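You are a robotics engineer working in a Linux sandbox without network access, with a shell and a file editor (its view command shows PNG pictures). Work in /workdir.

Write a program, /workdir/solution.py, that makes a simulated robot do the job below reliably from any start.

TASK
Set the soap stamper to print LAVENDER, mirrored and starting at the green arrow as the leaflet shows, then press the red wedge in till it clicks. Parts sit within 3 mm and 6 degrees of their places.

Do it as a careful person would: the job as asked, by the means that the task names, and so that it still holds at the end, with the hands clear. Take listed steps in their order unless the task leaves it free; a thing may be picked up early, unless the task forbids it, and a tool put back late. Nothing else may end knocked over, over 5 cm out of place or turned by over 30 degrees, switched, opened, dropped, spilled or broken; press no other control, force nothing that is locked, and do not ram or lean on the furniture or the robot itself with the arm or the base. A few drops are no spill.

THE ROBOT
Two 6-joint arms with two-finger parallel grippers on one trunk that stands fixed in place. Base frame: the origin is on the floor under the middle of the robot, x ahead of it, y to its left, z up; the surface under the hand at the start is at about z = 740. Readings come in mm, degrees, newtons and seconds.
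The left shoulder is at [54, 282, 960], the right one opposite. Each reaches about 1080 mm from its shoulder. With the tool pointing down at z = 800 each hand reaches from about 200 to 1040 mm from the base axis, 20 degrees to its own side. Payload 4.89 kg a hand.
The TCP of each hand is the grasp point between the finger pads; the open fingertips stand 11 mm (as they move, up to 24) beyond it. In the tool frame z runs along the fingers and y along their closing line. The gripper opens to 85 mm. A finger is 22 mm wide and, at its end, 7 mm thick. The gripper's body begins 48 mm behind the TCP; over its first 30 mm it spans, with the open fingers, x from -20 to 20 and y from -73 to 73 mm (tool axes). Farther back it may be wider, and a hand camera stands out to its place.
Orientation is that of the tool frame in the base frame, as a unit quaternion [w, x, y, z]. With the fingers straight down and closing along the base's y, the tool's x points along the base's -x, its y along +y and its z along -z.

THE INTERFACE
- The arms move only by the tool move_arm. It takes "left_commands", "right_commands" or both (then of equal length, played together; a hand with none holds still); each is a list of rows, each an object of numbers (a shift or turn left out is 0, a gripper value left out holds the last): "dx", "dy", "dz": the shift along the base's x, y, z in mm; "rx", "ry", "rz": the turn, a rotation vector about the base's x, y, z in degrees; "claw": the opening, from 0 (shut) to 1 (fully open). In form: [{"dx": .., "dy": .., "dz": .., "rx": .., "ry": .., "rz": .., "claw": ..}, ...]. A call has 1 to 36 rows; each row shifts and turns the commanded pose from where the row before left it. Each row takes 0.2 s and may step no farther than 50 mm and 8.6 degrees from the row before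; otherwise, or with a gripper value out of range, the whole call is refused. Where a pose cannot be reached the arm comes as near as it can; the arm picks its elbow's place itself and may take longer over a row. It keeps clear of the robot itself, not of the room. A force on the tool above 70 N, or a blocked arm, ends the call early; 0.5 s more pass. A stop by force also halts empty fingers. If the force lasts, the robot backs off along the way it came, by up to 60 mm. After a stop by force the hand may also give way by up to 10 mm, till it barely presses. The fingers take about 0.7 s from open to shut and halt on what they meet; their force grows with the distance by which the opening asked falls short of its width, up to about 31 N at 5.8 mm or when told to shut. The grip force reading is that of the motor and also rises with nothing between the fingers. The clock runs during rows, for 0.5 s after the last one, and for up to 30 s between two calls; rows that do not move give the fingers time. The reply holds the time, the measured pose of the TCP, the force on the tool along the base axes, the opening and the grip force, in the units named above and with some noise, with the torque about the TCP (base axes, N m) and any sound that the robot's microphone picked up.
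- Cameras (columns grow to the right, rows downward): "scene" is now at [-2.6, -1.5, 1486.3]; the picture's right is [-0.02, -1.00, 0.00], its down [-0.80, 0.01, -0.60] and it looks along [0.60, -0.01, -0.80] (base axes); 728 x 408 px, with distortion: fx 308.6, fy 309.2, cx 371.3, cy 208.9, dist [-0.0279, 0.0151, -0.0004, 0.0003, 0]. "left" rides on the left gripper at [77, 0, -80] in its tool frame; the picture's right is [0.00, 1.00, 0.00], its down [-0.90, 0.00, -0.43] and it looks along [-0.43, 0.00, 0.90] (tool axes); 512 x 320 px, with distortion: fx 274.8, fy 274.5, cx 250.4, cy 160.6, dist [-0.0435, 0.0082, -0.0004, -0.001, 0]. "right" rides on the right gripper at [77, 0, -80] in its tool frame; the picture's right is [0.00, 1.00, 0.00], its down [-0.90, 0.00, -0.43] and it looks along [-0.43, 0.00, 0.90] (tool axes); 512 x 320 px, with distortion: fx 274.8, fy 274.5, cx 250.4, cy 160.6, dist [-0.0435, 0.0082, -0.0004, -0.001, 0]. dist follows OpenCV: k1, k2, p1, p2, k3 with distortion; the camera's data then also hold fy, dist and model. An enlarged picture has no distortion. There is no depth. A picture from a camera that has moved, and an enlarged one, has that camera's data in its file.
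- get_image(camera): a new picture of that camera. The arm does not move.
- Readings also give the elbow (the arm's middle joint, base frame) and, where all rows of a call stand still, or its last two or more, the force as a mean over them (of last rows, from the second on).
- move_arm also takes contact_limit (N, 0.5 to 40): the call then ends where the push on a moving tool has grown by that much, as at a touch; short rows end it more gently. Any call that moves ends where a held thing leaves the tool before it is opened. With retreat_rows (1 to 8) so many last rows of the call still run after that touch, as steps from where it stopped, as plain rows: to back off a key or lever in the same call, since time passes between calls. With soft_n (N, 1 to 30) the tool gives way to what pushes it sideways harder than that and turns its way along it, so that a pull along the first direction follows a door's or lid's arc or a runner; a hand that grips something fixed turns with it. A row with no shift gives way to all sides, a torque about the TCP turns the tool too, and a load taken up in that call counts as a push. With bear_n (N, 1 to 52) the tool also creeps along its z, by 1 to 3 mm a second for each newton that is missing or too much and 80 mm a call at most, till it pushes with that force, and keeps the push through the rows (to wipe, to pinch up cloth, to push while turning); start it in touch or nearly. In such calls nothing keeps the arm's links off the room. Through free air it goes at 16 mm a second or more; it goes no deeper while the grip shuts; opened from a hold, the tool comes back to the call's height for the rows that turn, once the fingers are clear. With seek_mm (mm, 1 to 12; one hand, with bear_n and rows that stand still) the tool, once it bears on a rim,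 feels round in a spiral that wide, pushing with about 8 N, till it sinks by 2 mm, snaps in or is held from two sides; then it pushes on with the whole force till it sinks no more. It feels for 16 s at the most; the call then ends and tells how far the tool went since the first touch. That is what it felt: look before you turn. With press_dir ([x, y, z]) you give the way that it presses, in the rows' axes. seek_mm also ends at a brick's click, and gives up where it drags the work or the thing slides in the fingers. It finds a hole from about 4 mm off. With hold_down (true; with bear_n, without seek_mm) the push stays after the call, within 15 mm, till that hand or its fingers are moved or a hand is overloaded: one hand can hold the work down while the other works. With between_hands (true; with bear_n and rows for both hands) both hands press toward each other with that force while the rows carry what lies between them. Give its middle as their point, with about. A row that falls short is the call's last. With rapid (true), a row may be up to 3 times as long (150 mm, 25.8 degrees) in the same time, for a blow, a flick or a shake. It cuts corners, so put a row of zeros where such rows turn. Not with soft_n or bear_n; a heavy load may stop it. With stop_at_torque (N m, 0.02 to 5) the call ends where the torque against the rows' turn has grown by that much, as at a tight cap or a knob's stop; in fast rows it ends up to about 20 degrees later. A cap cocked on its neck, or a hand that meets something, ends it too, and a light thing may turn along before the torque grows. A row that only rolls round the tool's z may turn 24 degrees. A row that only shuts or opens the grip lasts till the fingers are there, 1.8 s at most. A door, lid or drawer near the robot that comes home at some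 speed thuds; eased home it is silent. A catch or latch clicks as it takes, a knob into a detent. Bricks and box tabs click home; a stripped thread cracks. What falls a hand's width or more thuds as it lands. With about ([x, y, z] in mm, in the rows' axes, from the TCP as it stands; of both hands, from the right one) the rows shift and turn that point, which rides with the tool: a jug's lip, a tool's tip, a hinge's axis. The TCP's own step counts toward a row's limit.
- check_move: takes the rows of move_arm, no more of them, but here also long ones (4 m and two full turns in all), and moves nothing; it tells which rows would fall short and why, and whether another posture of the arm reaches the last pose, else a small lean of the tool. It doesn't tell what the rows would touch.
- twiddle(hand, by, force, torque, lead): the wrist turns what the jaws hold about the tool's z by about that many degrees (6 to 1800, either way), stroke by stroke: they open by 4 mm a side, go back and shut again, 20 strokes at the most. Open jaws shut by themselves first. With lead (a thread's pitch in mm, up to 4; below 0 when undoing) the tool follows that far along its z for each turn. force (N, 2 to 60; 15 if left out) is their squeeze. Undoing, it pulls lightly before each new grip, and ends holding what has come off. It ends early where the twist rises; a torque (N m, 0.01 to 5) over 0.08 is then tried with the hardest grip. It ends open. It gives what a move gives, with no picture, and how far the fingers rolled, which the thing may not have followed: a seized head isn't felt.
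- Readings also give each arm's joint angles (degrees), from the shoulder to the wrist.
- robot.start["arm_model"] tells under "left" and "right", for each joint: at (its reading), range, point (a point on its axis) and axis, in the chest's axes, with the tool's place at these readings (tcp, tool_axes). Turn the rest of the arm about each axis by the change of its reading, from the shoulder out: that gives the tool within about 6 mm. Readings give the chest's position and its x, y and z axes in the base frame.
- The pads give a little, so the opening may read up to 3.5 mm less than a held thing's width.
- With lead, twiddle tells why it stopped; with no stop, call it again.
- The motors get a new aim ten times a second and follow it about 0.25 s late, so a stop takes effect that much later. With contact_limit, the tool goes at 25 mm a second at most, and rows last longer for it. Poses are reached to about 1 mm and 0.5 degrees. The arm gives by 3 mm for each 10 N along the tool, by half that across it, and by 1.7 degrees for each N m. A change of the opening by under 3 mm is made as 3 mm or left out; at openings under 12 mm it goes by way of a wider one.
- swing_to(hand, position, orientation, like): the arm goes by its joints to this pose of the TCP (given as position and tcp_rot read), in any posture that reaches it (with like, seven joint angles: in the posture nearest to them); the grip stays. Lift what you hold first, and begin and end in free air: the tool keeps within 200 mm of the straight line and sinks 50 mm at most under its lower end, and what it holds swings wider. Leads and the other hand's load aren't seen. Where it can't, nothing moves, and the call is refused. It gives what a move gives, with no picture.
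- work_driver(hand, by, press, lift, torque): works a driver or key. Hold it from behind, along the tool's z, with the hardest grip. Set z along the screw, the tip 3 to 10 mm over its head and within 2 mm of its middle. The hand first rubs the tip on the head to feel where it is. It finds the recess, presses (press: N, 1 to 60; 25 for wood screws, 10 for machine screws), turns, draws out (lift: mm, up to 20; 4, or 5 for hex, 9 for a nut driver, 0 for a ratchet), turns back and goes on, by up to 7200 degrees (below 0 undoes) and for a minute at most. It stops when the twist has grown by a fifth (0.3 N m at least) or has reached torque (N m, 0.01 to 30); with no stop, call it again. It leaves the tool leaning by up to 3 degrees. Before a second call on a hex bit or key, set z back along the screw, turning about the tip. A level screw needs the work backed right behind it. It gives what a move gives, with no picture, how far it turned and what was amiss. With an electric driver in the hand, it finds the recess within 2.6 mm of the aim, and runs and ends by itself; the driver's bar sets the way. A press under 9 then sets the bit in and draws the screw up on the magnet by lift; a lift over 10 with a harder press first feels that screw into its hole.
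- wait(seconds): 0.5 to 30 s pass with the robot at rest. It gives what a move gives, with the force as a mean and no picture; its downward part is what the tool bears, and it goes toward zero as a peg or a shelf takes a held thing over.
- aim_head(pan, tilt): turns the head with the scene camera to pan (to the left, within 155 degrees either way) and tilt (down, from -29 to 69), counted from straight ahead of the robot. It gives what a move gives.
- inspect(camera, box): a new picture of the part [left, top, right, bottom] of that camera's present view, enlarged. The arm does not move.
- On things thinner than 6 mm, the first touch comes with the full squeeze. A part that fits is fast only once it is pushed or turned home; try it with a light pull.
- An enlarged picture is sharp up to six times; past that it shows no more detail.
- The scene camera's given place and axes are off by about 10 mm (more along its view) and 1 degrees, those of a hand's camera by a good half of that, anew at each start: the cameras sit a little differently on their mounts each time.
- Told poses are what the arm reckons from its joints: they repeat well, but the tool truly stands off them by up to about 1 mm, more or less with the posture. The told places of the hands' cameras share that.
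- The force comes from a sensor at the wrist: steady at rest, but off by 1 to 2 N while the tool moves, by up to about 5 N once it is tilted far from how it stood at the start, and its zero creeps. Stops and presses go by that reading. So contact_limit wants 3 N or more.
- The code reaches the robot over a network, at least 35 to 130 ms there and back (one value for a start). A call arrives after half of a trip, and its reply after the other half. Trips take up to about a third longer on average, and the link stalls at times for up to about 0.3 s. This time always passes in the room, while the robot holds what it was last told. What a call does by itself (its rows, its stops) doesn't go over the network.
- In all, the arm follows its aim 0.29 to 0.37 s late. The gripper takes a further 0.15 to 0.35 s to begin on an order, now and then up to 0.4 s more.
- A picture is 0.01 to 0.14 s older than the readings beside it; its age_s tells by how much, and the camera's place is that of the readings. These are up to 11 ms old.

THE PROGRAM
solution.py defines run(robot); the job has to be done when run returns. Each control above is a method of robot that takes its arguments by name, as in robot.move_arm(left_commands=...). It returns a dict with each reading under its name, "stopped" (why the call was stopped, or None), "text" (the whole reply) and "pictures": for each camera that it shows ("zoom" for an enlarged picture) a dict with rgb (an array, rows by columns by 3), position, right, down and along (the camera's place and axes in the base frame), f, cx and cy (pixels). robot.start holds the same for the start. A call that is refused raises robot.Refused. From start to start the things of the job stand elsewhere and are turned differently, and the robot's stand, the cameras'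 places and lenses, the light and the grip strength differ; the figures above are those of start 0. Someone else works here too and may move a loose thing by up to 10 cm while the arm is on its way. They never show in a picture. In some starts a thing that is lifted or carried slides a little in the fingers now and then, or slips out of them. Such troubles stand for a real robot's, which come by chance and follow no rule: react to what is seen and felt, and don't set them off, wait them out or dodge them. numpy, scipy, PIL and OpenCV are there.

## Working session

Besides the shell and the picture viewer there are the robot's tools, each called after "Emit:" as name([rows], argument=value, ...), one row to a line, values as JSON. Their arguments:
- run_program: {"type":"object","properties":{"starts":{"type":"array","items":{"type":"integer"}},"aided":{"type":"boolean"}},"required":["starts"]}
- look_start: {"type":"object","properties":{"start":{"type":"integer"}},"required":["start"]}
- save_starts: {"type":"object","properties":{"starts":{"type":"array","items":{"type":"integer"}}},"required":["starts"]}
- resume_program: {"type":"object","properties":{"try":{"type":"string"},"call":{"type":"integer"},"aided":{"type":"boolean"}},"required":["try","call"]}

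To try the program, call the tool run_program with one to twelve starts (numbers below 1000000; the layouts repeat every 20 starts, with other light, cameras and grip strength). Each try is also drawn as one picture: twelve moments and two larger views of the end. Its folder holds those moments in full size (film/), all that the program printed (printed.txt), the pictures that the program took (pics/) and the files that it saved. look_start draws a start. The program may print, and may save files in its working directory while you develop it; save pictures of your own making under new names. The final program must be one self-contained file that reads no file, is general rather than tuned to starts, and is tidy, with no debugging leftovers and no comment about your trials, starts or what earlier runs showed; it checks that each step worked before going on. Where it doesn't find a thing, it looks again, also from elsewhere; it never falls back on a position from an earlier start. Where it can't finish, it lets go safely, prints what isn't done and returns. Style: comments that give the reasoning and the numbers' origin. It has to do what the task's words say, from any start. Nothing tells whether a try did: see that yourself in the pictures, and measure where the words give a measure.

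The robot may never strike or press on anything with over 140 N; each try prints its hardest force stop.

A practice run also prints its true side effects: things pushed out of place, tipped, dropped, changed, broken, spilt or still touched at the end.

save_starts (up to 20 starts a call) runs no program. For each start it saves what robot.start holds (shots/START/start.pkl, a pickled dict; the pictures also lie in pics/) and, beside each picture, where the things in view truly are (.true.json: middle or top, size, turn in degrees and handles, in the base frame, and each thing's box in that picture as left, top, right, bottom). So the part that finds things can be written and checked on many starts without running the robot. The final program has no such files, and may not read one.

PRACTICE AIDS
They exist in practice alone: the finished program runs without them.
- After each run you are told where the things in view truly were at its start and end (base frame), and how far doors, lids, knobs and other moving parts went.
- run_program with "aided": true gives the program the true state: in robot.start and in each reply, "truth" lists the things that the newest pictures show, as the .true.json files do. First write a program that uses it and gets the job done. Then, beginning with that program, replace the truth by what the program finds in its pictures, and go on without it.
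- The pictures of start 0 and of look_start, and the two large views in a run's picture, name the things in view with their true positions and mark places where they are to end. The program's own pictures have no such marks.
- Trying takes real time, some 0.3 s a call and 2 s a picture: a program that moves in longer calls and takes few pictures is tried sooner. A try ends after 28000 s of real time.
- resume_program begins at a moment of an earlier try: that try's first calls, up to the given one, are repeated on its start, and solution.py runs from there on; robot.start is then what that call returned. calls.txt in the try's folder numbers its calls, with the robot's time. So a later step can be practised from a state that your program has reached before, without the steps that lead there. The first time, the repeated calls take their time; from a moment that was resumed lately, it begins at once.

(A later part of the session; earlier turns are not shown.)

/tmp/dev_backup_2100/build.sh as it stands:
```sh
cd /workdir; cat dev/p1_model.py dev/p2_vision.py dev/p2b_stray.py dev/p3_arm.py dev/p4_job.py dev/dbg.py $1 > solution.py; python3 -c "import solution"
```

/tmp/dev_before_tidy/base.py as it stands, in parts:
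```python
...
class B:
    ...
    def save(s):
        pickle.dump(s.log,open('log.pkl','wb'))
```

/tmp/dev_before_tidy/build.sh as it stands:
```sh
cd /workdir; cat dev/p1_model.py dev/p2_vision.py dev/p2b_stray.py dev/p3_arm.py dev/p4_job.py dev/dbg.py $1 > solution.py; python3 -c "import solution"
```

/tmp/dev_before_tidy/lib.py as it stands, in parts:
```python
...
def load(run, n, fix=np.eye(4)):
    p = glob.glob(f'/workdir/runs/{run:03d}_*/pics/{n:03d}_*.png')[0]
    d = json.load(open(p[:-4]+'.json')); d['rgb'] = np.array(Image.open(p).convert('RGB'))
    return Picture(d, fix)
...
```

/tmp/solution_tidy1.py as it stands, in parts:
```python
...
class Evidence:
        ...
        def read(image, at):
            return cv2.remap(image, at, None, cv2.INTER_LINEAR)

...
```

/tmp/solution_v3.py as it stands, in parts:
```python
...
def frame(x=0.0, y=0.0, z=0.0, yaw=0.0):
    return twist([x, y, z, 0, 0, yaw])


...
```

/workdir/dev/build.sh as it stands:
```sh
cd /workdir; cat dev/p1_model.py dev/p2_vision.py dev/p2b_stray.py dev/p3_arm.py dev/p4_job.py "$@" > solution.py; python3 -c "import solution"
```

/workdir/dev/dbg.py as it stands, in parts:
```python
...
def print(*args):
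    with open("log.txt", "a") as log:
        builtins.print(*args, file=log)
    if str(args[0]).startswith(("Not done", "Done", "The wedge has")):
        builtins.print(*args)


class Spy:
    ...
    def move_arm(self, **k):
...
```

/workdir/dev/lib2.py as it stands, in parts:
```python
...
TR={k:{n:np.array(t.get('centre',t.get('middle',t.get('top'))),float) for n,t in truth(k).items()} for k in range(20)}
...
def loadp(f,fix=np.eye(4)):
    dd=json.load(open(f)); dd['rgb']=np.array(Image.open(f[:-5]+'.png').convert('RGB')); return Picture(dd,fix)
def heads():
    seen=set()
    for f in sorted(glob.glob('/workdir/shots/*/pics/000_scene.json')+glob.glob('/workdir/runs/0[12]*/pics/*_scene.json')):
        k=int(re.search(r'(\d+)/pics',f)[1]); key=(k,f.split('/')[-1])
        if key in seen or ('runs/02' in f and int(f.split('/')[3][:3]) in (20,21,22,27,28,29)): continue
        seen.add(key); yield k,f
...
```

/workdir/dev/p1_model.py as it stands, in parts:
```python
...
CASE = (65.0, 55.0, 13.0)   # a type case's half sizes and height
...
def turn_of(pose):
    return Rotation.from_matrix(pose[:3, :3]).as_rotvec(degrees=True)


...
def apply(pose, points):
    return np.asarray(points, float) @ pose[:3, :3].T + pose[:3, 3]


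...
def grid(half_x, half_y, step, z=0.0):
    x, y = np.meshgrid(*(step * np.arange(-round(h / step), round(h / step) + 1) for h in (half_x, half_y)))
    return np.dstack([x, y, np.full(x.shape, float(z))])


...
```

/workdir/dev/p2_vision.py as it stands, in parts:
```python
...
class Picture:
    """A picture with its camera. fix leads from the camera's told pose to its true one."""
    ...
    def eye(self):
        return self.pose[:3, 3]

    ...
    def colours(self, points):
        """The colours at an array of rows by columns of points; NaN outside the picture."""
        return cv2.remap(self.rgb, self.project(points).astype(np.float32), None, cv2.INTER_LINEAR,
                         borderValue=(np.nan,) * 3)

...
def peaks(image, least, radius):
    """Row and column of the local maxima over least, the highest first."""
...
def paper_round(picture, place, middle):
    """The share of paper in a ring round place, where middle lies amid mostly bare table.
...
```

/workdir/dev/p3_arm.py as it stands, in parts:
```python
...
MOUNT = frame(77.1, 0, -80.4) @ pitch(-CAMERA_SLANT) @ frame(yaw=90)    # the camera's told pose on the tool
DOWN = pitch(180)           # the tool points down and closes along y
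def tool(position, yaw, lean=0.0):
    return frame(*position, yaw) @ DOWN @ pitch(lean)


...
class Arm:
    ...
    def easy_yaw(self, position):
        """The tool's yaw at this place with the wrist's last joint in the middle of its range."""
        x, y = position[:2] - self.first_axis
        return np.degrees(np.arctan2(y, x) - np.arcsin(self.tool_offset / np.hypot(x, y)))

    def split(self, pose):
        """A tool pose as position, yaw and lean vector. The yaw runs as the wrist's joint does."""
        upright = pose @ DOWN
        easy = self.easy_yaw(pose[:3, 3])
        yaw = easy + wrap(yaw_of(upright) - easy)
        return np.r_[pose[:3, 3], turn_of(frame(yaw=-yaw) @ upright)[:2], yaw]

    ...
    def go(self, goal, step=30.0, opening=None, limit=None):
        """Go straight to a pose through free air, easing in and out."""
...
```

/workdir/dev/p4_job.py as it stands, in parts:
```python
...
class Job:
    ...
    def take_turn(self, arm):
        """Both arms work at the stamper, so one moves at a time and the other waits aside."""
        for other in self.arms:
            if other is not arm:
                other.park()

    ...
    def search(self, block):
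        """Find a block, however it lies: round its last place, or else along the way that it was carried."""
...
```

View /tmp/o.png

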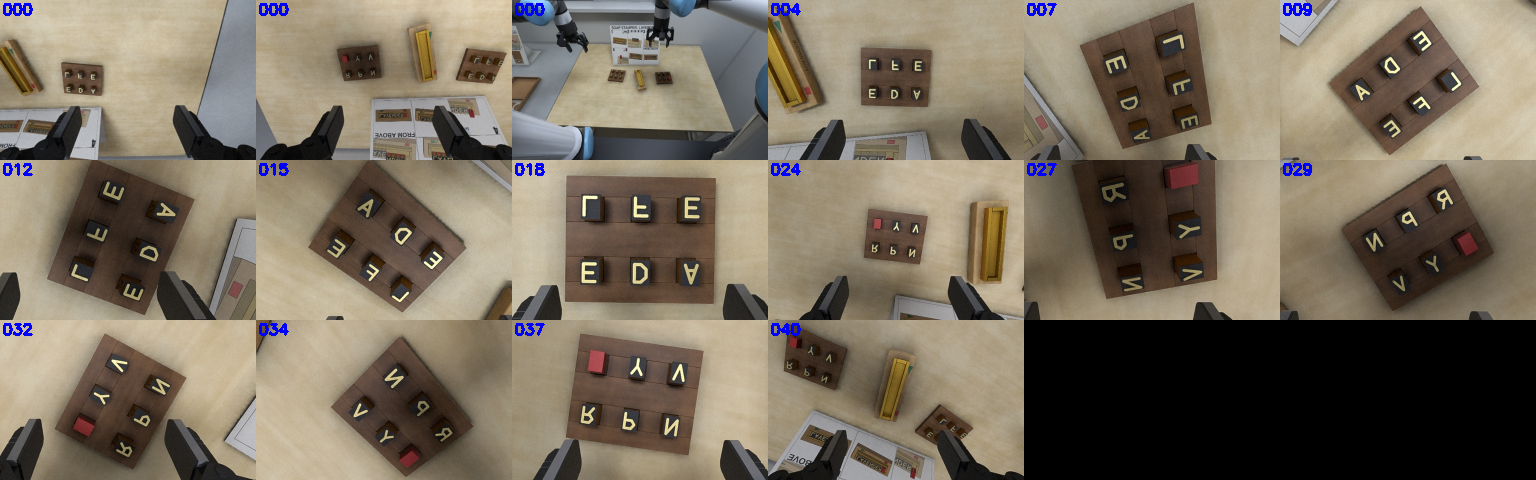

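```bash
cd /workdir && cat > dev/t40.py <<'EOF'
exec(open('/workdir/dev/lib2.py').read())
d=sys.argv[1]
for f in sorted(glob.glob(d+'/pics/*_zoom.json')):
    n=int(f.split('/')[-1][:3])
    if not int(sys.argv[2])<=n<=int(sys.argv[3]): continue
    dd=json.load(open(f)); T=np.eye(4); T[:3]=np.c_[dd['right'],dd['down'],dd['along'],dd['position']]
    t=T@inv(MOUNT); print(n,t[:3,3].round(1),turn_of(t@DOWN).round(1))
EOF
python3 dev/t40.py runs/032_start4018 240 366; echo; python3 dev/t40.py runs/030_start2018 265 330; cat runs/032_start4018/pics/281_zoom.json
```

```text
244 [601.7  48.  875.3] [-2.1 14.9 15.3]
249 [ 641.6 -183.6  804.4] [-0.3 -0.1 95.7]
252 [ 643.8 -186.7  784.7] [-0.1  0.2 95.3]
256 [ 643.8 -186.8  849.2] [-0.1  0.2 95.3]
258 [640.3  53.5 848.6] [ 0.4 -0.5 15.7]
259 [640.3  53.5 848.6] [ 0.4 -0.5 15.7]
263 [635.5  57.2 825.3] [-0.3  0.1 15.2]
273 [600.2  55.4 861.1] [-1.6 15.  15.2]
276 [ 591.1 -188.5  800.1] [ 0.2  0.3 95.8]
281 [ 592.4 -192.   784.7] [-0.3 -0.  95.3]
286 [526.4  17.9 991.2] [-0.2  0.2 30.4]
288 [590.8  55.6 871. ] [-3.7 14.5 30.3]
290 [602.6  55.2 862.5] [-2.1 15.3 15.2]
292 [566.8  47.1 901.8] [ 0.   0.1 15.2]
295 [ 606.9 -234.   923.1] [ -0.1   0.2 129.1]
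297 [ 554.7 -198.8  922.7] [-0.4 -0.1  9.3]
299 [ 610.9 -167.4  922.6] [  -0.    -0.1 -110.8]
301 [604.3  59.4 860.9] [-1.9 15.  14.9]
304 [ 589.  -189.5  799.6] [ 0.  -0.2 94.3]
308 [ 591.  -191.8  784.4] [ 0.3  0.1 95.2]
313 [526.1  18.3 990.8] [ 0.1  0.  30.5]
315 [591.6  55.5 871.7] [-4.1 15.  30.3]
317 [602.5  54.7 862.3] [-2.  15.2 14.8]
319 [567.6  47.5 902.5] [-0.1 -0.1 15.3]
321 [ 605.4 -235.5  922.8] [ -0.4   0.2 129.2]
324 [ 555.2 -198.5  923. ] [ 0.3 -0.2  9.2]
326 [ 609.3 -167.4  922.8] [  -0.2    0.4 -110.7]
328 [605.1  59.9 861.3] [-2.  14.9 14.9]
331 [ 588.5 -189.   799.9] [-0.1  0.1 95.4]
334 [ 590.4 -191.9  784.5] [ 0.3 -0.2 95.3]
339 [ 589.9 -191.5  848.6] [ 0.2 -0.3 95.3]
341 [650.5  57.5 848.6] [-0.1 -0.3 15.2]
342 [650.5  57.6 848.6] [-0.1 -0.3 15.3]
345 [647.7  60.3 824.2] [-0.1  0.3 14.8]
352 [600.2  55.4 861.4] [-2.1 15.3 15.1]
354 [650.5  61.6 857.9] [ 0.1  0.3 15.2]
362 [599.8  55.3 861.7] [-2.2 15.  14.8]
364 [650.7  61.4 857.2] [ 0.1  0.3 15. ]

270 [597.   53.7 885.1] [-1.8 15.2 15.1]
273 [ 593.7 -192.8  800.4] [ 0.2  0.1 96.3]
276 [ 592.9 -192.6  785. ] [-0.2  0.5 95.3]
280 [ 593.2 -193.   849.4] [-0.2  0.5 95.3]
283 [648.9  60.2 848.1] [-0.1  0.8 15.9]
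284 [648.9  60.1 848.1] [-0.1  0.8 15.9]
287 [648.8  60.  824.5] [-0.2  0.3 15.4]
294 [596.5  54.5 884.7] [-2.  14.8 15.3]
296 [650.1  59.3 857.3] [ 0.1  0.2 15.1]
312 [597.5  53.9 885.1] [-1.8 15.  15. ]
{"position": [599.3, -268.6, 865.3], "right": [-0.9957, -0.0926, -0.0031], "down": [-0.085, 0.8993, 0.4291], "along": [-0.0369, 0.4275, -0.9033], "f": 812.2, "cx": 213.2, "cy": 40.4, "age_s": 0.038}
```

```bash
cd /workdir && cat > solution.py <<'EOF'
def run(robot):
    r=robot.start
    print(r['text'][:900])
    for claw in (0.30,0.24,0.18,0.1,0):
        r=robot.move_arm(right_commands=[{"claw":claw}])
        print(claw,r['right_width'],r['right_grip_force'],r['right_position'],r['right_force'],r['stopped'],r['text'][-200:].replace('\n',' '))
        robot.inspect(camera='right',box=[170,130,340,236])
EOF
```

```text
(no output)
```

Emit:
resume_program(try="032_start4018", call=247)

```text
start 4018: the program ran to its end; ended at 492 s after 10 calls; force stops 0; side effects: type wedge is still touched; picture: runs/033_start4018/film.png
truly, at the start (base frame, mm): stamper block middle [583.0, 43.0, 763.0], turned -165.0 degrees; letter l block middle [595.0, 205.0, 761.0], turned -96.0 degrees; letter a block middle [655.0, 279.0, 761.0], turned -96.0 degrees; letter v block middle [585.0, -120.0, 761.0], turned -84.0 degrees; letter e block middle [603.0, 284.0, 761.0], turned -96.0 degrees; letter n block middle [637.0, -114.0, 761.0], turned -84.0 degrees; letter d block middle [651.0, 239.0, 761.0], turned -96.0 degrees; letter e block middle [647.0, 199.0, 761.0], turned -96.0 degrees; letter r block middle [645.0, -194.0, 761.0], turned -84.0 degrees; red wedge middle [593.0, -199.0, 759.0], turned -84.0 degrees; letter y block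 middle [589.0, -159.0, 761.0], turned -84.0 degrees; letter p block middle [641.0, -154.0, 761.0], turned -84.0 degrees; right type case middle [615.0, -157.0, 746.0], turned -84.0 degrees; letter f block middle [599.0, 244.0, 761.0], turned -96.0 degrees; left type case middle [625.0, 242.0, 746.0], turned -96.0 degrees; stamp leaflet middle [842.0, 89.0, 873.0], turned -88.0 degrees
truly, at the end (base frame, mm): stamper block middle [583.0, 43.0, 763.0], turned -165.0 degrees; letter l block middle [525.0, 27.0, 789.0], turned -165.0 degrees; letter a block middle [539.0, 31.0, 789.0], turned -165.0 degrees; letter v block middle [554.0, 35.0, 789.0], turned -165.0 degrees; letter e block middle [568.0, 38.0, 789.0], turned -165.0 degrees; letter n block middle [583.0, 43.0, 789.0], turned -165.0 degrees; letter d block middle [597.0, 47.0, 789.0], turned -165.0 degrees; letter e block middle [612.0, 51.0, 789.0], turned -165.0 degrees; letter r block middle [627.0, 55.0, 789.0], turned -165.0 degrees; red wedge middle [596.0, -199.0, 761.0], turned -85.0 degrees; letter y block middle [589.0, -159.0, 761.0], turned -84.0 degrees; right type case middle [615.0, -157.0, 746.0], turned -84.0 degrees; letter p block middle [641.0, -154.0, 761.0], turned -84.0 degrees; letter f block middle [599.0, 244.0, 761.0], turned -96.0 degrees; left type case middle [625.0, 242.0, 746.0], turned -96.0 degrees; stamp leaflet middle [842.0, 89.0, 873.0], turned -88.0 degrees
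time: 480.0
left_position: [478.7, 400.5, 959.6]
left_tcp_rot: [-0.002, -0.001, 1.0, 0.001]
left_force: [0.8, 0.3, -0.2]
left_wrist_torque: [-0.03, 0.12, 0.0]
left_width: 85.3
left_grip_force: 0.1
left_joint angles: [-15.9, -6.8, 0.0, 124.2, 117.2, 90.1, -15.8]
left_elbow: [13.9, 398.9, 1381.8]
right_position: [591.6, -196.0, 792.5]
right_tcp_rot: [-0.001, 0.739, -0.674, 0.002]
right_force: [-0.2, -0.1, -0.1]
right_wrist_torque: [0.0, -0.04, 0.03]
right_width: 34.6
right_grip_force: 0.1
right_joint angles: [9.4, 28.9, 0.0, 110.5, 139.6, 90.1, -85.9]
right_elbow: [262.1, -378.9, 1332.0]
right joints allow a turn about the tool's z of: [260.0, -90.0]
chest position: [0.0, 0.0, 959.9]
chest axes: [[1.0, 0.0, 0.0], [0.0, 1.0, 0.0], [0.0, 0.0, 1.0]]
head pan, tilt: [2.3, 51.3]
0.3 25.6 0.1 [591.6, -196.0, 792.5] [-0.1, 0.5, 0.0] None 9, 1332.0] right joints allow a turn about the tool's z of: [260.0, -90.0] chest position: [0.0, 0.0, 959.9] chest axes: [[1.0, 0.0, 0.0], [0.0, 1.0, 0.0], [0.0, 0.0, 1.0]] head pan, tilt: [2.3, 51.3]
0.24 20.5 0.0 [591.6, -196.0, 792.5] [0.3, 0.3, -0.1] None 9, 1332.0] right joints allow a turn about the tool's z of: [260.0, -90.0] chest position: [0.0, 0.0, 959.9] chest axes: [[1.0, 0.0, 0.0], [0.0, 1.0, 0.0], [0.0, 0.0, 1.0]] head pan, tilt: [2.3, 51.3]
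0.18 13.0 3.0 [591.9, -196.0, 794.4] [-0.5, -0.4, 5.2] None 1] right joints allow a turn about the tool's z of: [260.0, -90.0] chest position: [-0.1, 0.0, 959.9] chest axes: [[1.0, 0.0, 0.0001], [0.0, 1.0, 0.0], [-0.0001, 0.0, 1.0]] head pan, tilt: [2.3, 51.3]
0.1 7.9 6.0 [592.0, -195.8, 795.6] [-0.5, 0.1, 7.2] None 1] right joints allow a turn about the tool's z of: [260.0, -90.0] chest position: [-0.1, 0.0, 959.9] chest axes: [[1.0, 0.0, 0.0002], [0.0, 1.0, 0.0], [-0.0002, 0.0, 1.0]] head pan, tilt: [2.3, 51.3]
0 7.9 5.7 [592.0, -195.8, 795.6] [-0.3, 0.1, 7.2] None 1] right joints allow a turn about the tool's z of: [260.0, -90.0] chest position: [-0.1, 0.0, 959.9] chest axes: [[1.0, 0.0, 0.0002], [0.0, 1.0, 0.0], [-0.0002, 0.0, 1.0]] head pan, tilt: [2.3, 51.3]
```

```bash
cd /workdir && cp /tmp/solution_v3.py solution.py && cat > dev/t41.py <<'EOF'
exec(open('/workdir/dev/lib2.py').read())
R=[]
for f in sorted(glob.glob('shots/*/start.pkl')):
    s=pickle.load(open(f,'rb'))
    for side in ('left','right'):
        dd=s['pictures'][side]; T=np.eye(4); T[:3]=np.c_[dd['right'],dd['down'],dd['along'],dd['position']]
        w,x,y,z=s[side+'_tcp_rot']; P=frame(*s[side+'_position']); P[:3,:3]=Rotation.from_quat([x,y,z,w]).as_matrix()
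        E=inv(P@MOUNT)@T
        R.append((f.split('/')[1],side,*E[:3,3].round(1),*turn_of(E).round(2),dd['f']))
A=np.array([r[2:] for r in R]); print(len(R)); print(A.mean(0).round(2),A.std(0).round(2),abs(A).max(0))
for r in sorted(R,key=lambda r:-norm(r[2:5]))[:12]: print(*r)
EOF
python3 dev/t41.py; cat runs/032_start4018/pics/000_right.json; echo; cat runs/032_start4018/pics/000_left.json;echo; cat runs/030_start2018/pics/000_right.json
```

```text
240
[  0.06   0.1    0.06   0.06   0.01  -0.01 274.8 ] [1.   1.   0.98 0.06 0.06 0.06 0.  ] [  2.     3.9   13.1    0.2    0.17   0.17 274.8 ]
257 right 0.5 1.6 13.1 0.07 -0.03 -0.0 274.8
231 left -0.8 -3.9 -1.0 0.18 0.11 0.02 274.8
256 right 0.8 1.9 1.0 0.13 -0.03 0.02 274.8
3002 left 1.0 -1.8 -0.9 0.09 0.03 -0.05 274.8
3030 right 2.0 0.5 0.5 0.06 0.1 -0.07 274.8
247 left -0.3 2.0 0.5 0.1 0.01 -0.01 274.8
3035 right -0.5 1.8 0.9 0.07 0.04 0.01 274.8
17 right -0.3 1.9 0.7 0.05 0.05 -0.03 274.8
3030 left 0.1 1.9 0.7 0.03 0.12 -0.16 274.8
3013 right 0.7 1.7 0.8 0.09 0.0 0.06 274.8
233 left -1.5 1.2 0.5 0.04 0.01 -0.03 274.8
223 right -0.9 1.5 0.9 0.07 -0.0 0.06 274.8
{"position": [482.2, -76.6, 1155.2], "right": [-0.0017, 1.0, -0.0006], "down": [0.9033, 0.0018, 0.4289], "along": [0.4289, 0.0002, -0.9033], "f": 274.8, "cx": 250.4, "cy": 160.6, "fy": 274.5, "dist": [-0.0435, 0.0082, -0.0004, -0.001, 0], "model": "radial", "age_s": 0.027}
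{"position": [434.6, 385.5, 1156.3], "right": [-0.0006, 1.0, 0.0005], "down": [0.9025, 0.0004, 0.4307], "along": [0.4307, 0.0008, -0.9025], "f": 274.8, "cx": 250.4, "cy": 160.6, "fy": 274.5, "dist": [-0.0435, 0.0082, -0.0004, -0.001, 0], "model": "radial", "age_s": 0.044}
{"position": [474.2, -108.9, 1179.9], "right": [-0.0002, 1.0, 0.0014], "down": [0.9024, -0.0004, 0.4309], "along": [0.4309, 0.0014, -0.9024], "f": 274.8, "cx": 250.4, "cy": 160.6, "fy": 274.5, "dist": [-0.0435, 0.0082, -0.0004, -0.001, 0], "model": "radial", "age_s": 0.103}
```

Emit:
save_starts(starts=[4018,4016,4014,4015])

```text
shots/4018: start.pkl, pics/000_scene.true.json, pics/000_right.true.json, pics/000_left.true.json
shots/4016: start.pkl, pics/000_scene.true.json, pics/000_right.true.json, pics/000_left.true.json
shots/4014: start.pkl, pics/000_scene.true.json, pics/000_right.true.json, pics/000_left.true.json
shots/4015: start.pkl, pics/000_scene.true.json, pics/000_right.true.json, pics/000_left.true.json
```

```bash
cd /workdir && python3 dev/t41.py | head -5; cat > dev/h_mount.py <<'EOF'


def run(robot):
    import pickle
    job = Job(robot); log = {}
    for arm in job.arms:
        arm.trust_camera = lambda picture: None
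        arm.offset[:] = 0
        job.take_turn(arm)
        L = log[arm.side] = []
        for p, turn, lean in (((560, 200, 930), 0, 15), ((590, 200, 860), 70, 0), ((560, 240, 900), 140, 15), ((530, 200, 860), -70, 20),
                              ((560, 160, 900), -140, 0), ((560, 200, 860), 0, 25), ((560, 0, 990), 0, 0), ((560, -50, 860), 100, 0), ((420, 260, 860), -60, 40)):
            p = np.array(p) * (1, arm.outward, 1.)
            arm.go(tool(p, arm.easy_yaw(p) + turn, lean))
            before = arm.pose
            r = robot.inspect(camera=arm.side, box=[200, 130, 300, 192])
            arm.reply = r if arm.side + "_position" in r else arm.reply
            L.append((before, arm.pose, Picture(r["pictures"]["zoom"]).told, arm.side + "_position" in r))
    pickle.dump(log, open("mount.pkl", "wb"))
EOF
sh dev/build.sh dev/h_mount.py
```

```text
248
[  0.07   0.12   0.12   0.06   0.01  -0.01 274.8 ] [0.99 1.01 1.12 0.06 0.06 0.06 0.  ] [  2.     3.9   13.1    0.2    0.17   0.17 274.8 ]
257 right 0.5 1.6 13.1 0.07 -0.03 -0.0 274.8
4018 right 0.5 0.7 8.6 0.04 -0.04 0.0 274.8
231 left -0.8 -3.9 -1.0 0.18 0.11 0.02 274.8
```

Emit:
run_program(starts=[4018,257,231,3030], aided=true)

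```text
start 4018: the program ran to its end; ended at 84 s after 38 calls; force stops 0; side effects: none; picture: runs/035_start4018/film.png
truly, at the start (base frame, mm): stamper block middle [583.0, 43.0, 763.0], turned -165.0 degrees; letter l block middle [595.0, 205.0, 761.0], turned -96.0 degrees; letter a block middle [655.0, 279.0, 761.0], turned -96.0 degrees; letter v block middle [585.0, -120.0, 761.0], turned -84.0 degrees; letter e block middle [603.0, 284.0, 761.0], turned -96.0 degrees; letter n block middle [637.0, -114.0, 761.0], turned -84.0 degrees; letter d block middle [651.0, 239.0, 761.0], turned -96.0 degrees; letter e block middle [647.0, 199.0, 761.0], turned -96.0 degrees; letter r block middle [645.0, -194.0, 761.0], turned -84.0 degrees; red wedge middle [593.0, -199.0, 759.0], turned -84.0 degrees; letter y block middle [589.0, -159.0, 761.0], turned -84.0 degrees; letter p block middle [641.0, -154.0, 761.0], turned -84.0 degrees; right type case middle [615.0, -157.0, 746.0], turned -84.0 degrees; letter f block middle [599.0, 244.0, 761.0], turned -96.0 degrees; left type case middle [625.0, 242.0, 746.0], turned -96.0 degrees; stamp leaflet middle [842.0, 89.0, 873.0], turned -88.0 degrees
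truly, at the end (base frame, mm): stamper block middle [583.0, 43.0, 763.0], turned -165.0 degrees; letter l block middle [595.0, 205.0, 761.0], turned -96.0 degrees; letter a block middle [655.0, 279.0, 761.0], turned -96.0 degrees; letter v block middle [585.0, -120.0, 761.0], turned -84.0 degrees; letter e block middle [603.0, 284.0, 761.0], turned -96.0 degrees; letter n block middle [637.0, -114.0, 761.0], turned -84.0 degrees; letter d block middle [651.0, 239.0, 761.0], turned -96.0 degrees; letter e block middle [647.0, 199.0, 761.0], turned -96.0 degrees; letter r block middle [645.0, -194.0, 761.0], turned -84.0 degrees; red wedge middle [593.0, -199.0, 759.0], turned -84.0 degrees; letter y block middle [589.0, -159.0, 761.0], turned -84.0 degrees; right type case middle [615.0, -157.0, 746.0], turned -84.0 degrees; letter p block middle [641.0, -154.0, 761.0], turned -84.0 degrees; letter f block middle [599.0, 244.0, 761.0], turned -96.0 degrees; left type case middle [625.0, 242.0, 746.0], turned -96.0 degrees

start 257: the program ran to its end; ended at 79 s after 38 calls; force stops 0; side effects: none; picture: runs/035_start257/film.png
truly, at the start (base frame, mm): stamper block middle [578.0, 3.0, 763.0], turned 47.0 degrees; letter l block middle [540.0, 154.0, 761.0], turned -95.0 degrees; letter a block middle [598.0, 229.0, 761.0], turned -95.0 degrees; letter v block middle [537.0, -173.0, 761.0], turned -79.0 degrees; letter e block middle [547.0, 234.0, 761.0], turned -95.0 degrees; letter n block middle [588.0, -163.0, 761.0], turned -79.0 degrees; letter d block middle [595.0, 189.0, 761.0], turned -95.0 degrees; letter e block middle [591.0, 149.0, 761.0], turned -95.0 degrees; letter r block middle [603.0, -242.0, 761.0],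 turned -79.0 degrees; red wedge middle [552.0, -252.0, 759.0], turned -79.0 degrees; letter y block middle [544.0, -212.0, 761.0], turned -79.0 degrees; letter f block middle [543.0, 194.0, 761.0], turned -95.0 degrees; letter p block middle [596.0, -203.0, 761.0], turned -79.0 degrees; left type case middle [569.0, 191.0, 746.0], turned -95.0 degrees; right type case middle [570.0, -208.0, 746.0], turned -79.0 degrees; stamp leaflet middle [838.0, -88.0, 873.0], turned -87.0 degrees
truly, at the end (base frame, mm): stamper block middle [578.0, 3.0, 763.0], turned 47.0 degrees; letter l block middle [540.0, 154.0, 761.0], turned -95.0 degrees; letter a block middle [598.0, 229.0, 761.0], turned -95.0 degrees; letter v block middle [537.0, -173.0, 761.0], turned -79.0 degrees; letter e block middle [547.0, 234.0, 761.0], turned -95.0 degrees; letter n block middle [588.0, -163.0, 761.0], turned -79.0 degrees; letter d block middle [595.0, 189.0, 761.0], turned -95.0 degrees; letter e block middle [591.0, 149.0, 761.0], turned -95.0 degrees; letter r block middle [603.0, -242.0, 761.0], turned -79.0 degrees; red wedge middle [552.0, -252.0, 759.0], turned -79.0 degrees; letter y block middle [544.0, -212.0, 761.0], turned -79.0 degrees; right type case middle [570.0, -208.0, 746.0], turned -79.0 degrees; letter p block middle [596.0, -203.0, 761.0], turned -79.0 degrees; letter f block middle [543.0, 194.0, 761.0], turned -95.0 degrees; left type case middle [569.0, 191.0, 746.0], turned -95.0 degrees; stamp leaflet middle [838.0, -88.0, 873.0], turned -87.0 degrees

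start 231: the program ran to its end; ended at 79 s after 38 calls; force stops 0; side effects: none; picture: runs/035_start231/film.png
truly, at the start (base frame, mm): stamper block middle [586.0, -24.0, 763.0], turned 31.0 degrees; letter l block middle [592.0, 158.0, 761.0], turned -92.0 degrees; letter a block middle [646.0, 236.0, 761.0], turned -92.0 degrees; letter v block middle [578.0, -167.0, 761.0], turned -88.0 degrees; letter e block middle [594.0, 238.0, 761.0], turned -92.0 degrees; letter n block middle [630.0, -165.0, 761.0], turned -88.0 degrees; letter d block middle [645.0, 196.0, 761.0], turned -92.0 degrees; letter e block middle [644.0, 156.0, 761.0], turned -92.0 degrees; letter r block middle [633.0, -245.0, 761.0], turned -88.0 degrees; red wedge middle [581.0, -247.0, 759.0], turned -88.0 degrees; letter p block middle [632.0, -205.0, 761.0], turned -88.0 degrees; letter y block middle [580.0, -207.0, 761.0], turned -88.0 degrees; right type case middle [606.0, -206.0, 746.0], turned -88.0 degrees; letter f block middle [593.0, 198.0, 761.0], turned -92.0 degrees; stamp leaflet middle [845.0, -88.0, 873.0], turned -88.0 degrees; left type case middle [619.0, 197.0, 746.0], turned -92.0 degrees
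truly, at the end (base frame, mm): stamper block middle [586.0, -24.0, 763.0], turned 31.0 degrees; letter l block middle [592.0, 158.0, 761.0], turned -92.0 degrees; letter a block middle [646.0, 236.0, 761.0], turned -92.0 degrees; letter v block middle [578.0, -167.0, 761.0], turned -88.0 degrees; letter e block middle [594.0, 238.0, 761.0], turned -92.0 degrees; letter n block middle [630.0, -165.0, 761.0], turned -88.0 degrees; letter d block middle [645.0, 196.0, 761.0], turned -92.0 degrees; letter e block middle [644.0, 156.0, 761.0], turned -92.0 degrees; letter r block middle [633.0, -245.0, 761.0], turned -88.0 degrees; red wedge middle [581.0, -247.0, 759.0], turned -88.0 degrees; letter y block middle [580.0, -207.0, 761.0], turned -88.0 degrees; right type case middle [606.0, -206.0, 746.0], turned -88.0 degrees; letter p block middle [632.0, -205.0, 761.0], turned -88.0 degrees; letter f block middle [593.0, 198.0, 761.0], turned -92.0 degrees; left type case middle [619.0, 197.0, 746.0], turned -92.0 degrees

start 3030: the program ran to its end; ended at 82 s after 38 calls; force stops 0; side effects: none; picture: runs/035_start3030/film.png
truly, at the start (base frame, mm): stamper block middle [553.0, -1.0, 763.0], turned 179.0 degrees; letter l block middle [539.0, 162.0, 761.0], turned -91.0 degrees; letter a block middle [593.0, 241.0, 761.0], turned -91.0 degrees; letter v block middle [536.0, -165.0, 761.0], turned -90.0 degrees; letter e block middle [541.0, 242.0, 761.0], turned -91.0 degrees; letter n block middle [588.0, -165.0, 761.0], turned -90.0 degrees; letter d block middle [592.0, 201.0, 761.0], turned -91.0 degrees; letter e block middle [591.0, 161.0, 761.0], turned -91.0 degrees; letter r block middle [588.0, -245.0, 761.0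], turned -90.0 degrees; red wedge middle [536.0, -245.0, 759.0], turned -90.0 degrees; letter p block middle [588.0, -205.0, 761.0], turned -90.0 degrees; letter y block middle [536.0, -205.0, 761.0], turned -90.0 degrees; right type case middle [562.0, -205.0, 746.0], turned -90.0 degrees; letter f block middle [540.0, 202.0, 761.0], turned -91.0 degrees; stamp leaflet middle [807.0, 15.0, 873.0], turned -83.0 degrees; left type case middle [566.0, 201.0, 746.0], turned -91.0 degrees
truly, at the end (base frame, mm): stamper block middle [553.0, -1.0, 763.0], turned 179.0 degrees; letter l block middle [539.0, 162.0, 761.0], turned -91.0 degrees; letter a block middle [593.0, 241.0, 761.0], turned -91.0 degrees; letter v block middle [536.0, -165.0, 761.0], turned -90.0 degrees; letter e block middle [541.0, 242.0, 761.0], turned -91.0 degrees; letter n block middle [588.0, -165.0, 761.0], turned -90.0 degrees; letter d block middle [592.0, 201.0, 761.0], turned -91.0 degrees; letter e block middle [591.0, 161.0, 761.0], turned -91.0 degrees; letter r block middle [588.0, -245.0, 761.0], turned -90.0 degrees; red wedge middle [536.0, -245.0, 759.0], turned -90.0 degrees; letter y block middle [536.0, -205.0, 761.0], turned -90.0 degrees; right type case middle [562.0, -205.0, 746.0], turned -90.0 degrees; letter p block middle [588.0, -205.0, 761.0], turned -90.0 degrees; letter f block middle [540.0, 202.0, 761.0], turned -91.0 degrees; left type case middle [566.0, 201.0, 746.0], turned -91.0 degrees
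```

```bash
cd /workdir && sh dev/build.sh && cat > dev/t42.py <<'EOF'
exec(open('/workdir/dev/lib2.py').read())
np.set_printoptions(suppress=True,linewidth=200)
for f in sorted(glob.glob('runs/035_*/**/mount.pkl',recursive=True)):
    log=pickle.load(open(f,'rb'))
    for side,L in log.items():
        print(f,side,L[0][3])
        D=np.array([(t@inv(MOUNT))[:3,3]-b[:3,3] for b,a,t,_ in L])
        A=np.vstack([np.c_[np.eye(3),(t@inv(MOUNT))[:3,:3]] for b,a,t,_ in L])
        x=np.linalg.lstsq(A,D.ravel(),rcond=None)[0]
        print(' D',D.round(1).tolist())
        print(' bias',x[:3].round(2),'mount',x[3:].round(2),'res',(A@x-D.ravel()).std().round(2), 'before-after',np.abs([b[:3,3]-a[:3,3] for b,a,t,_ in L]).max().round(2))
        x=np.linalg.lstsq(A[:18],D.ravel()[:18],rcond=None)[0]; print(' six: bias',x[:3].round(2),'mount',x[3:].round(2))
EOF
python3 dev/t42.py
```

```text
runs/035_start231/mount.pkl left False
 D [[-4.2, -0.1, -0.4], [-2.7, -3.2, -0.9], [0.7, -2.7, -0.2], [-2.1, 2.1, -0.0], [0.9, 0.1, -0.9], [-4.4, -0.1, 0.2], [-3.7, 0.2, -1.1], [-2.6, -3.2, -1.2], [-3.0, 1.9, 1.1]]
 bias [-1.47 -0.81  0.72] mount [ 2.55 -0.01  1.74] res 0.13 before-after 0.0
 six: bias [-1.44 -0.76  0.55] mount [2.58 0.02 1.53]
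runs/035_start231/mount.pkl right False
 D [[-0.4, -1.7, -0.1], [-0.3, -1.8, -0.2], [-0.2, -1.6, -0.1], [-0.4, -1.5, -0.3], [-0.1, -2.1, -0.3], [-0.4, -1.4, -0.3], [-0.1, -1.5, -0.2], [-0.3, -1.5, -0.1], [-0.6, -1.7, 0.0]]
 bias [-0.28 -1.69  0.32] mount [-0.09  0.01  0.5 ] res 0.15 before-after 0.0
 six: bias [-0.26 -1.7   0.29] mount [-0.05  0.07  0.52]
runs/035_start257/mount.pkl left False
 D [[1.4, -0.7, 0.4], [1.3, -0.7, 0.6], [1.4, -1.0, 0.3], [1.3, -0.8, 0.4], [1.6, -0.9, 0.2], [1.0, -1.1, 0.1], [1.4, -0.8, 0.3], [1.3, -0.5, 0.0], [1.1, -0.5, 0.2]]
 bias [ 1.35 -0.84  0.94] mount [-0.11  0.04  0.69] res 0.16 before-after 0.0
 six: bias [ 1.36 -0.88  0.82] mount [-0.03  0.05  0.5 ]
runs/035_start257/mount.pkl right False
 D [[3.8, 0.4, -12.1], [2.5, 5.7, -11.1], [0.1, 1.8, -12.1], [2.2, -0.5, -12.2], [-1.3, -3.8, -11.3], [1.3, 0.5, -12.1], [6.6, 2.9, -11.1], [-1.8, 4.8, -11.2], [-0.3, 3.2, -11.9]]
 bias [1.7  0.46 0.78] mount [-5.38 -0.11 11.9 ] res 0.13 before-after 0.0
 six: bias [1.67 0.43 0.74] mount [-5.29 -0.05 11.86]
runs/035_start3030/mount.pkl left False
 D [[1.2, 0.9, 0.5], [1.6, 0.8, 0.4], [1.4, 0.4, 0.2], [1.6, 0.7, 0.3], [1.5, 0.4, 0.2], [1.2, 1.2, 0.2], [1.6, 0.8, -0.1], [1.4, 0.4, 0.4], [1.5, 0.6, 0.3]]
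 bias [1.45 0.61 0.58] mount [0.   0.17 0.35] res 0.16 before-after 0.0
 six: bias [1.46 0.65 1.3 ] mount [-0.14  0.2   1.02]
runs/035_start3030/mount.pkl right False
 D [[0.4, 1.5, 0.2], [0.5, 1.6, -0.1], [0.6, 1.6, -0.2], [0.7, 1.9, -0.0], [0.8, 1.4, 0.0], [0.2, 1.8, -0.3], [0.5, 1.8, -0.3], [0.6, 1.7, 0.1], [0.3, 1.9, -0.1]]
 bias [0.57 1.64 0.42] mount [0.   0.09 0.52] res 0.13 before-after 0.0
 six: bias [0.59 1.61 0.51] mount [-0.01  0.13  0.61]
runs/035_start4018/mount.pkl left False
 D [[0.9, -0.3, 0.2], [0.9, -0.2, 0.2], [0.7, -0.2, -0.0], [1.0, -0.3, -0.1], [0.9, -0.3, 0.0], [1.3, -0.4, 0.0], [1.0, -0.3, 0.3], [1.1, -0.3, 0.3], [0.7, -0.0, 0.2]]
 bias [ 0.92 -0.25  0.31] mount [-0.11 -0.02  0.17] res 0.14 before-after 0.0
 six: bias [ 0.89 -0.25 -0.47] mount [-0.02  0.01 -0.57]
runs/035_start4018/mount.pkl right False
 D [[2.3, 0.4, -8.2], [1.6, 4.3, -7.7], [-0.0, 1.8, -8.0], [1.1, 0.3, -8.1], [-1.4, -2.2, -7.5], [1.0, 0.7, -8.3], [4.0, 2.2, -7.7], [-1.0, 3.0, -7.7], [-0.7, 2.2, -7.6]]
 bias [0.89 0.66 0.07] mount [-3.42 -0.18  7.6 ] res 0.19 before-after 0.0
 six: bias [0.91 0.72 0.59] mount [-3.62 -0.18  8.1 ]
```

```bash
cd /workdir && cat > dev/t43.py <<'EOF'
exec(open('/workdir/dev/lib2.py').read())
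ims=[]
for f in sorted(glob.glob('runs/032_start4016/pics/*_scene.json')):
    picture=loadp(f); middle=np.array([600,0,740.]); half=520
    plane = apply(frame(*middle), grid(half, half, 4, CASE[2]))
    r, g, b = np.nan_to_num(picture.colours(plane)).transpose(2, 0, 1)
    table = cv2.morphologyEx(g, cv2.MORPH_CLOSE, np.ones((45, 45), np.uint8))
    brown = (g < 0.6 * table) & (r > 1.15 * g) & (g > b) & (r - g > 0.6 * (g - b))
    share = cv2.GaussianBlur(cv2.blur(brown.astype(np.float32), (25, 25)), (0, 0), 3)
    print(f,[(plane[at][:2].round().tolist(),share[at].round(2),paper_round(picture,plane[at],middle).round(2)) for at in peaks(share,0.3,30)])
    top=np.dstack([r,g,b]).astype(np.uint8)[50:210,60:220]; m=(np.dstack([brown]*3)*255).astype(np.uint8)[50:210,60:220]
    ims.append(np.hstack([cv2.resize(picture.rgb.astype(np.uint8),(571,320)),cv2.resize(top,(320,320)),cv2.resize(m,(320,320))]))
Image.fromarray(np.vstack(ims)).save('/tmp/o.png')
EOF
python3 dev/t43.py
```

```text
runs/032_start4016/pics/000_scene.json [([1120.0, 312.0], np.float32(0.98), np.float64(0.86)), ([576.0, -200.0], np.float32(0.97), np.float64(0.0)), ([552.0, 208.0], np.float32(0.96), np.float64(0.0)), ([824.0, 128.0], np.float32(0.62), np.float64(0.65)), ([788.0, -16.0], np.float32(0.6), np.float64(0.57)), ([536.0, 16.0], np.float32(0.56), np.float64(0.0)), ([1020.0, -40.0], np.float32(0.34), np.float64(0.81)), ([1060.0, 132.0], np.float32(0.32), np.float64(0.57))]
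runs/032_start4016/pics/026_scene.json [([1120.0, 316.0], np.float32(0.98), np.float64(0.86)), ([552.0, 208.0], np.float32(0.96), np.float64(0.0)), ([572.0, -200.0], np.float32(0.96), np.float64(0.0)), ([824.0, 128.0], np.float32(0.62), np.float64(0.65)), ([788.0, -16.0], np.float32(0.61), np.float64(0.58)), ([536.0, 12.0], np.float32(0.56), np.float64(0.0)), ([1060.0, 136.0], np.float32(0.34), np.float64(0.58)), ([1020.0, -40.0], np.float32(0.33), np.float64(0.79))]
runs/032_start4016/pics/032_scene.json [([1120.0, 304.0], np.float32(0.97), np.float64(0.86)), ([552.0, 204.0], np.float32(0.96), np.float64(0.0)), ([568.0, -204.0], np.float32(0.96), np.float64(0.0)), ([820.0, 124.0], np.float32(0.63), np.float64(0.65)), ([784.0, -20.0], np.float32(0.6), np.float64(0.56)), ([532.0, 8.0], np.float32(0.53), np.float64(0.0)), ([1056.0, 124.0], np.float32(0.32), np.float64(0.58)), ([1016.0, -48.0], np.float32(0.31), np.float64(0.81))]
```

View /tmp/o.png

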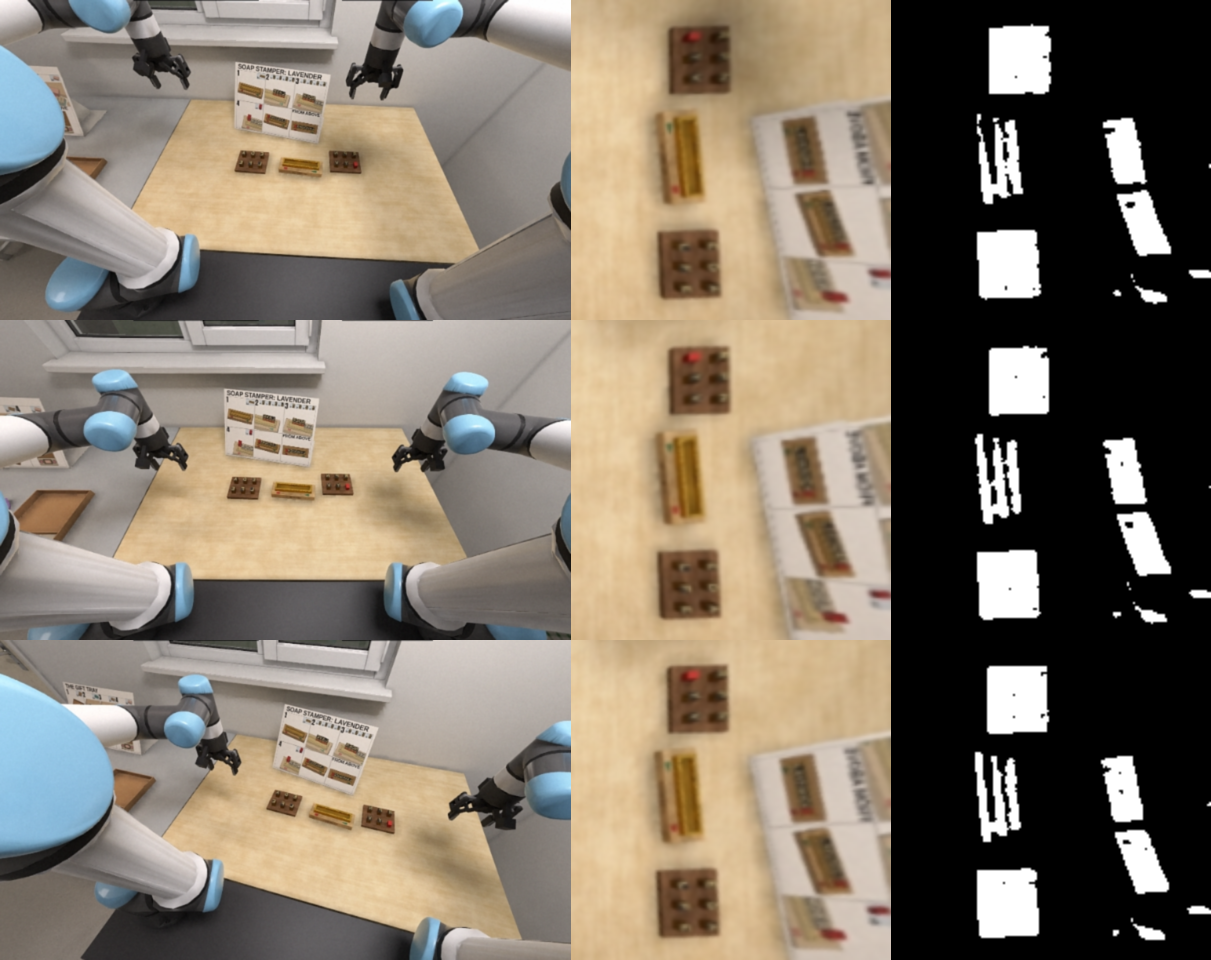

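```bash
cd /workdir && cat > dev/t44.py <<'EOF'
exec(open('/workdir/dev/lib2.py').read())
def one(a):
    k,f=a; c=TR[k%20]
    picture=loadp(f); middle=np.array([600,0,740.]); half=520
    plane = apply(frame(*middle), grid(half, half, 4, CASE[2]))
    r, g, b = np.nan_to_num(picture.colours(plane)).transpose(2, 0, 1)
    table = cv2.morphologyEx(g, cv2.MORPH_CLOSE, np.ones((45, 45), np.uint8))
    brown = (g < 0.6 * table) & (r > 1.15 * g) & (g > b) & (r - g > 0.6 * (g - b))
    share = cv2.GaussianBlur(cv2.blur(brown.astype(np.float32), (25, 25)), (0, 0), 3)
    out=[]
    for at in peaks(share,0.4,30):
        p=plane[at]; n=min(('left type case','right type case','stamper block'),key=lambda n:norm((p-c[n])[:2]))
        n=n.split()[-1] if norm((p-c[n])[:2])<80 else 'other'
        out.append((n,round(float(share[at]),2),round(float(paper_round(picture,p,middle)),2),round(float(norm(p-middle))),k,p[:2].round().tolist()))
    return out
if __name__=='__main__':
    H=list(heads())+[(int(re.search(r'start(\d+)',f)[1]),f) for f in sorted(glob.glob('runs/03[0-2]*/pics/*_scene.json'))]
    with Pool(2) as P: R=sum(P.map(one,H),[])
    print(len(H))
    C=sorted(r for r in R if r[0]=='case'); print(len(C),C[:8], max(r[2] for r in C), max(r[3] for r in C))
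    S=sorted(r for r in R if r[0]=='block'); print(len(S),S[-6:])
    O=sorted(r for r in R if r[0]=='other' and r[2]<0.4); print(len(O)); [print(o) for o in O[-25:]]
EOF
OMP_NUM_THREADS=1 python3 dev/t44.py
```

```text
203
406 [('case', 0.73, 0.0, 202, 208, [552.0, 196.0]), ('case', 0.77, 0.0, 148, 4012, [544.0, 136.0]), ('case', 0.78, 0.0, 86, 244, [616.0, 84.0]), ('case', 0.78, 0.0, 163, 1007, [532.0, 148.0]), ('case', 0.78, 0.0, 211, 3023, [524.0, 196.0]), ('case', 0.79, 0.0, 193, 253, [544.0, 184.0]), ('case', 0.79, 0.0, 209, 3000, [540.0, 200.0]), ('case', 0.8, 0.0, 89, 9, [608.0, 88.0])] 0.04 314
35 [('block', 0.5, 0.0, 85, 4000, [516.0, -8.0]), ('block', 0.5, 0.0, 89, 35, [520.0, 36.0]), ('block', 0.53, 0.0, 70, 4016, [532.0, 8.0]), ('block', 0.56, 0.0, 66, 4016, [536.0, 12.0]), ('block', 0.56, 0.0, 67, 4016, [536.0, 16.0]), ('block', 0.56, 0.0, 67, 4016, [536.0, 16.0])]
5
('other', 0.44, 0.26, 368, 2016, [892.0, -224.0])
('other', 0.45, 0.0, 97, 4013, [596.0, -96.0])
('other', 0.47, 0.0, 115, 2013, [624.0, -112.0])
('other', 0.47, 0.36, 280, 23, [796.0, -200.0])
('other', 0.8, 0.06, 560, 231, [888.0, 480.0])
```

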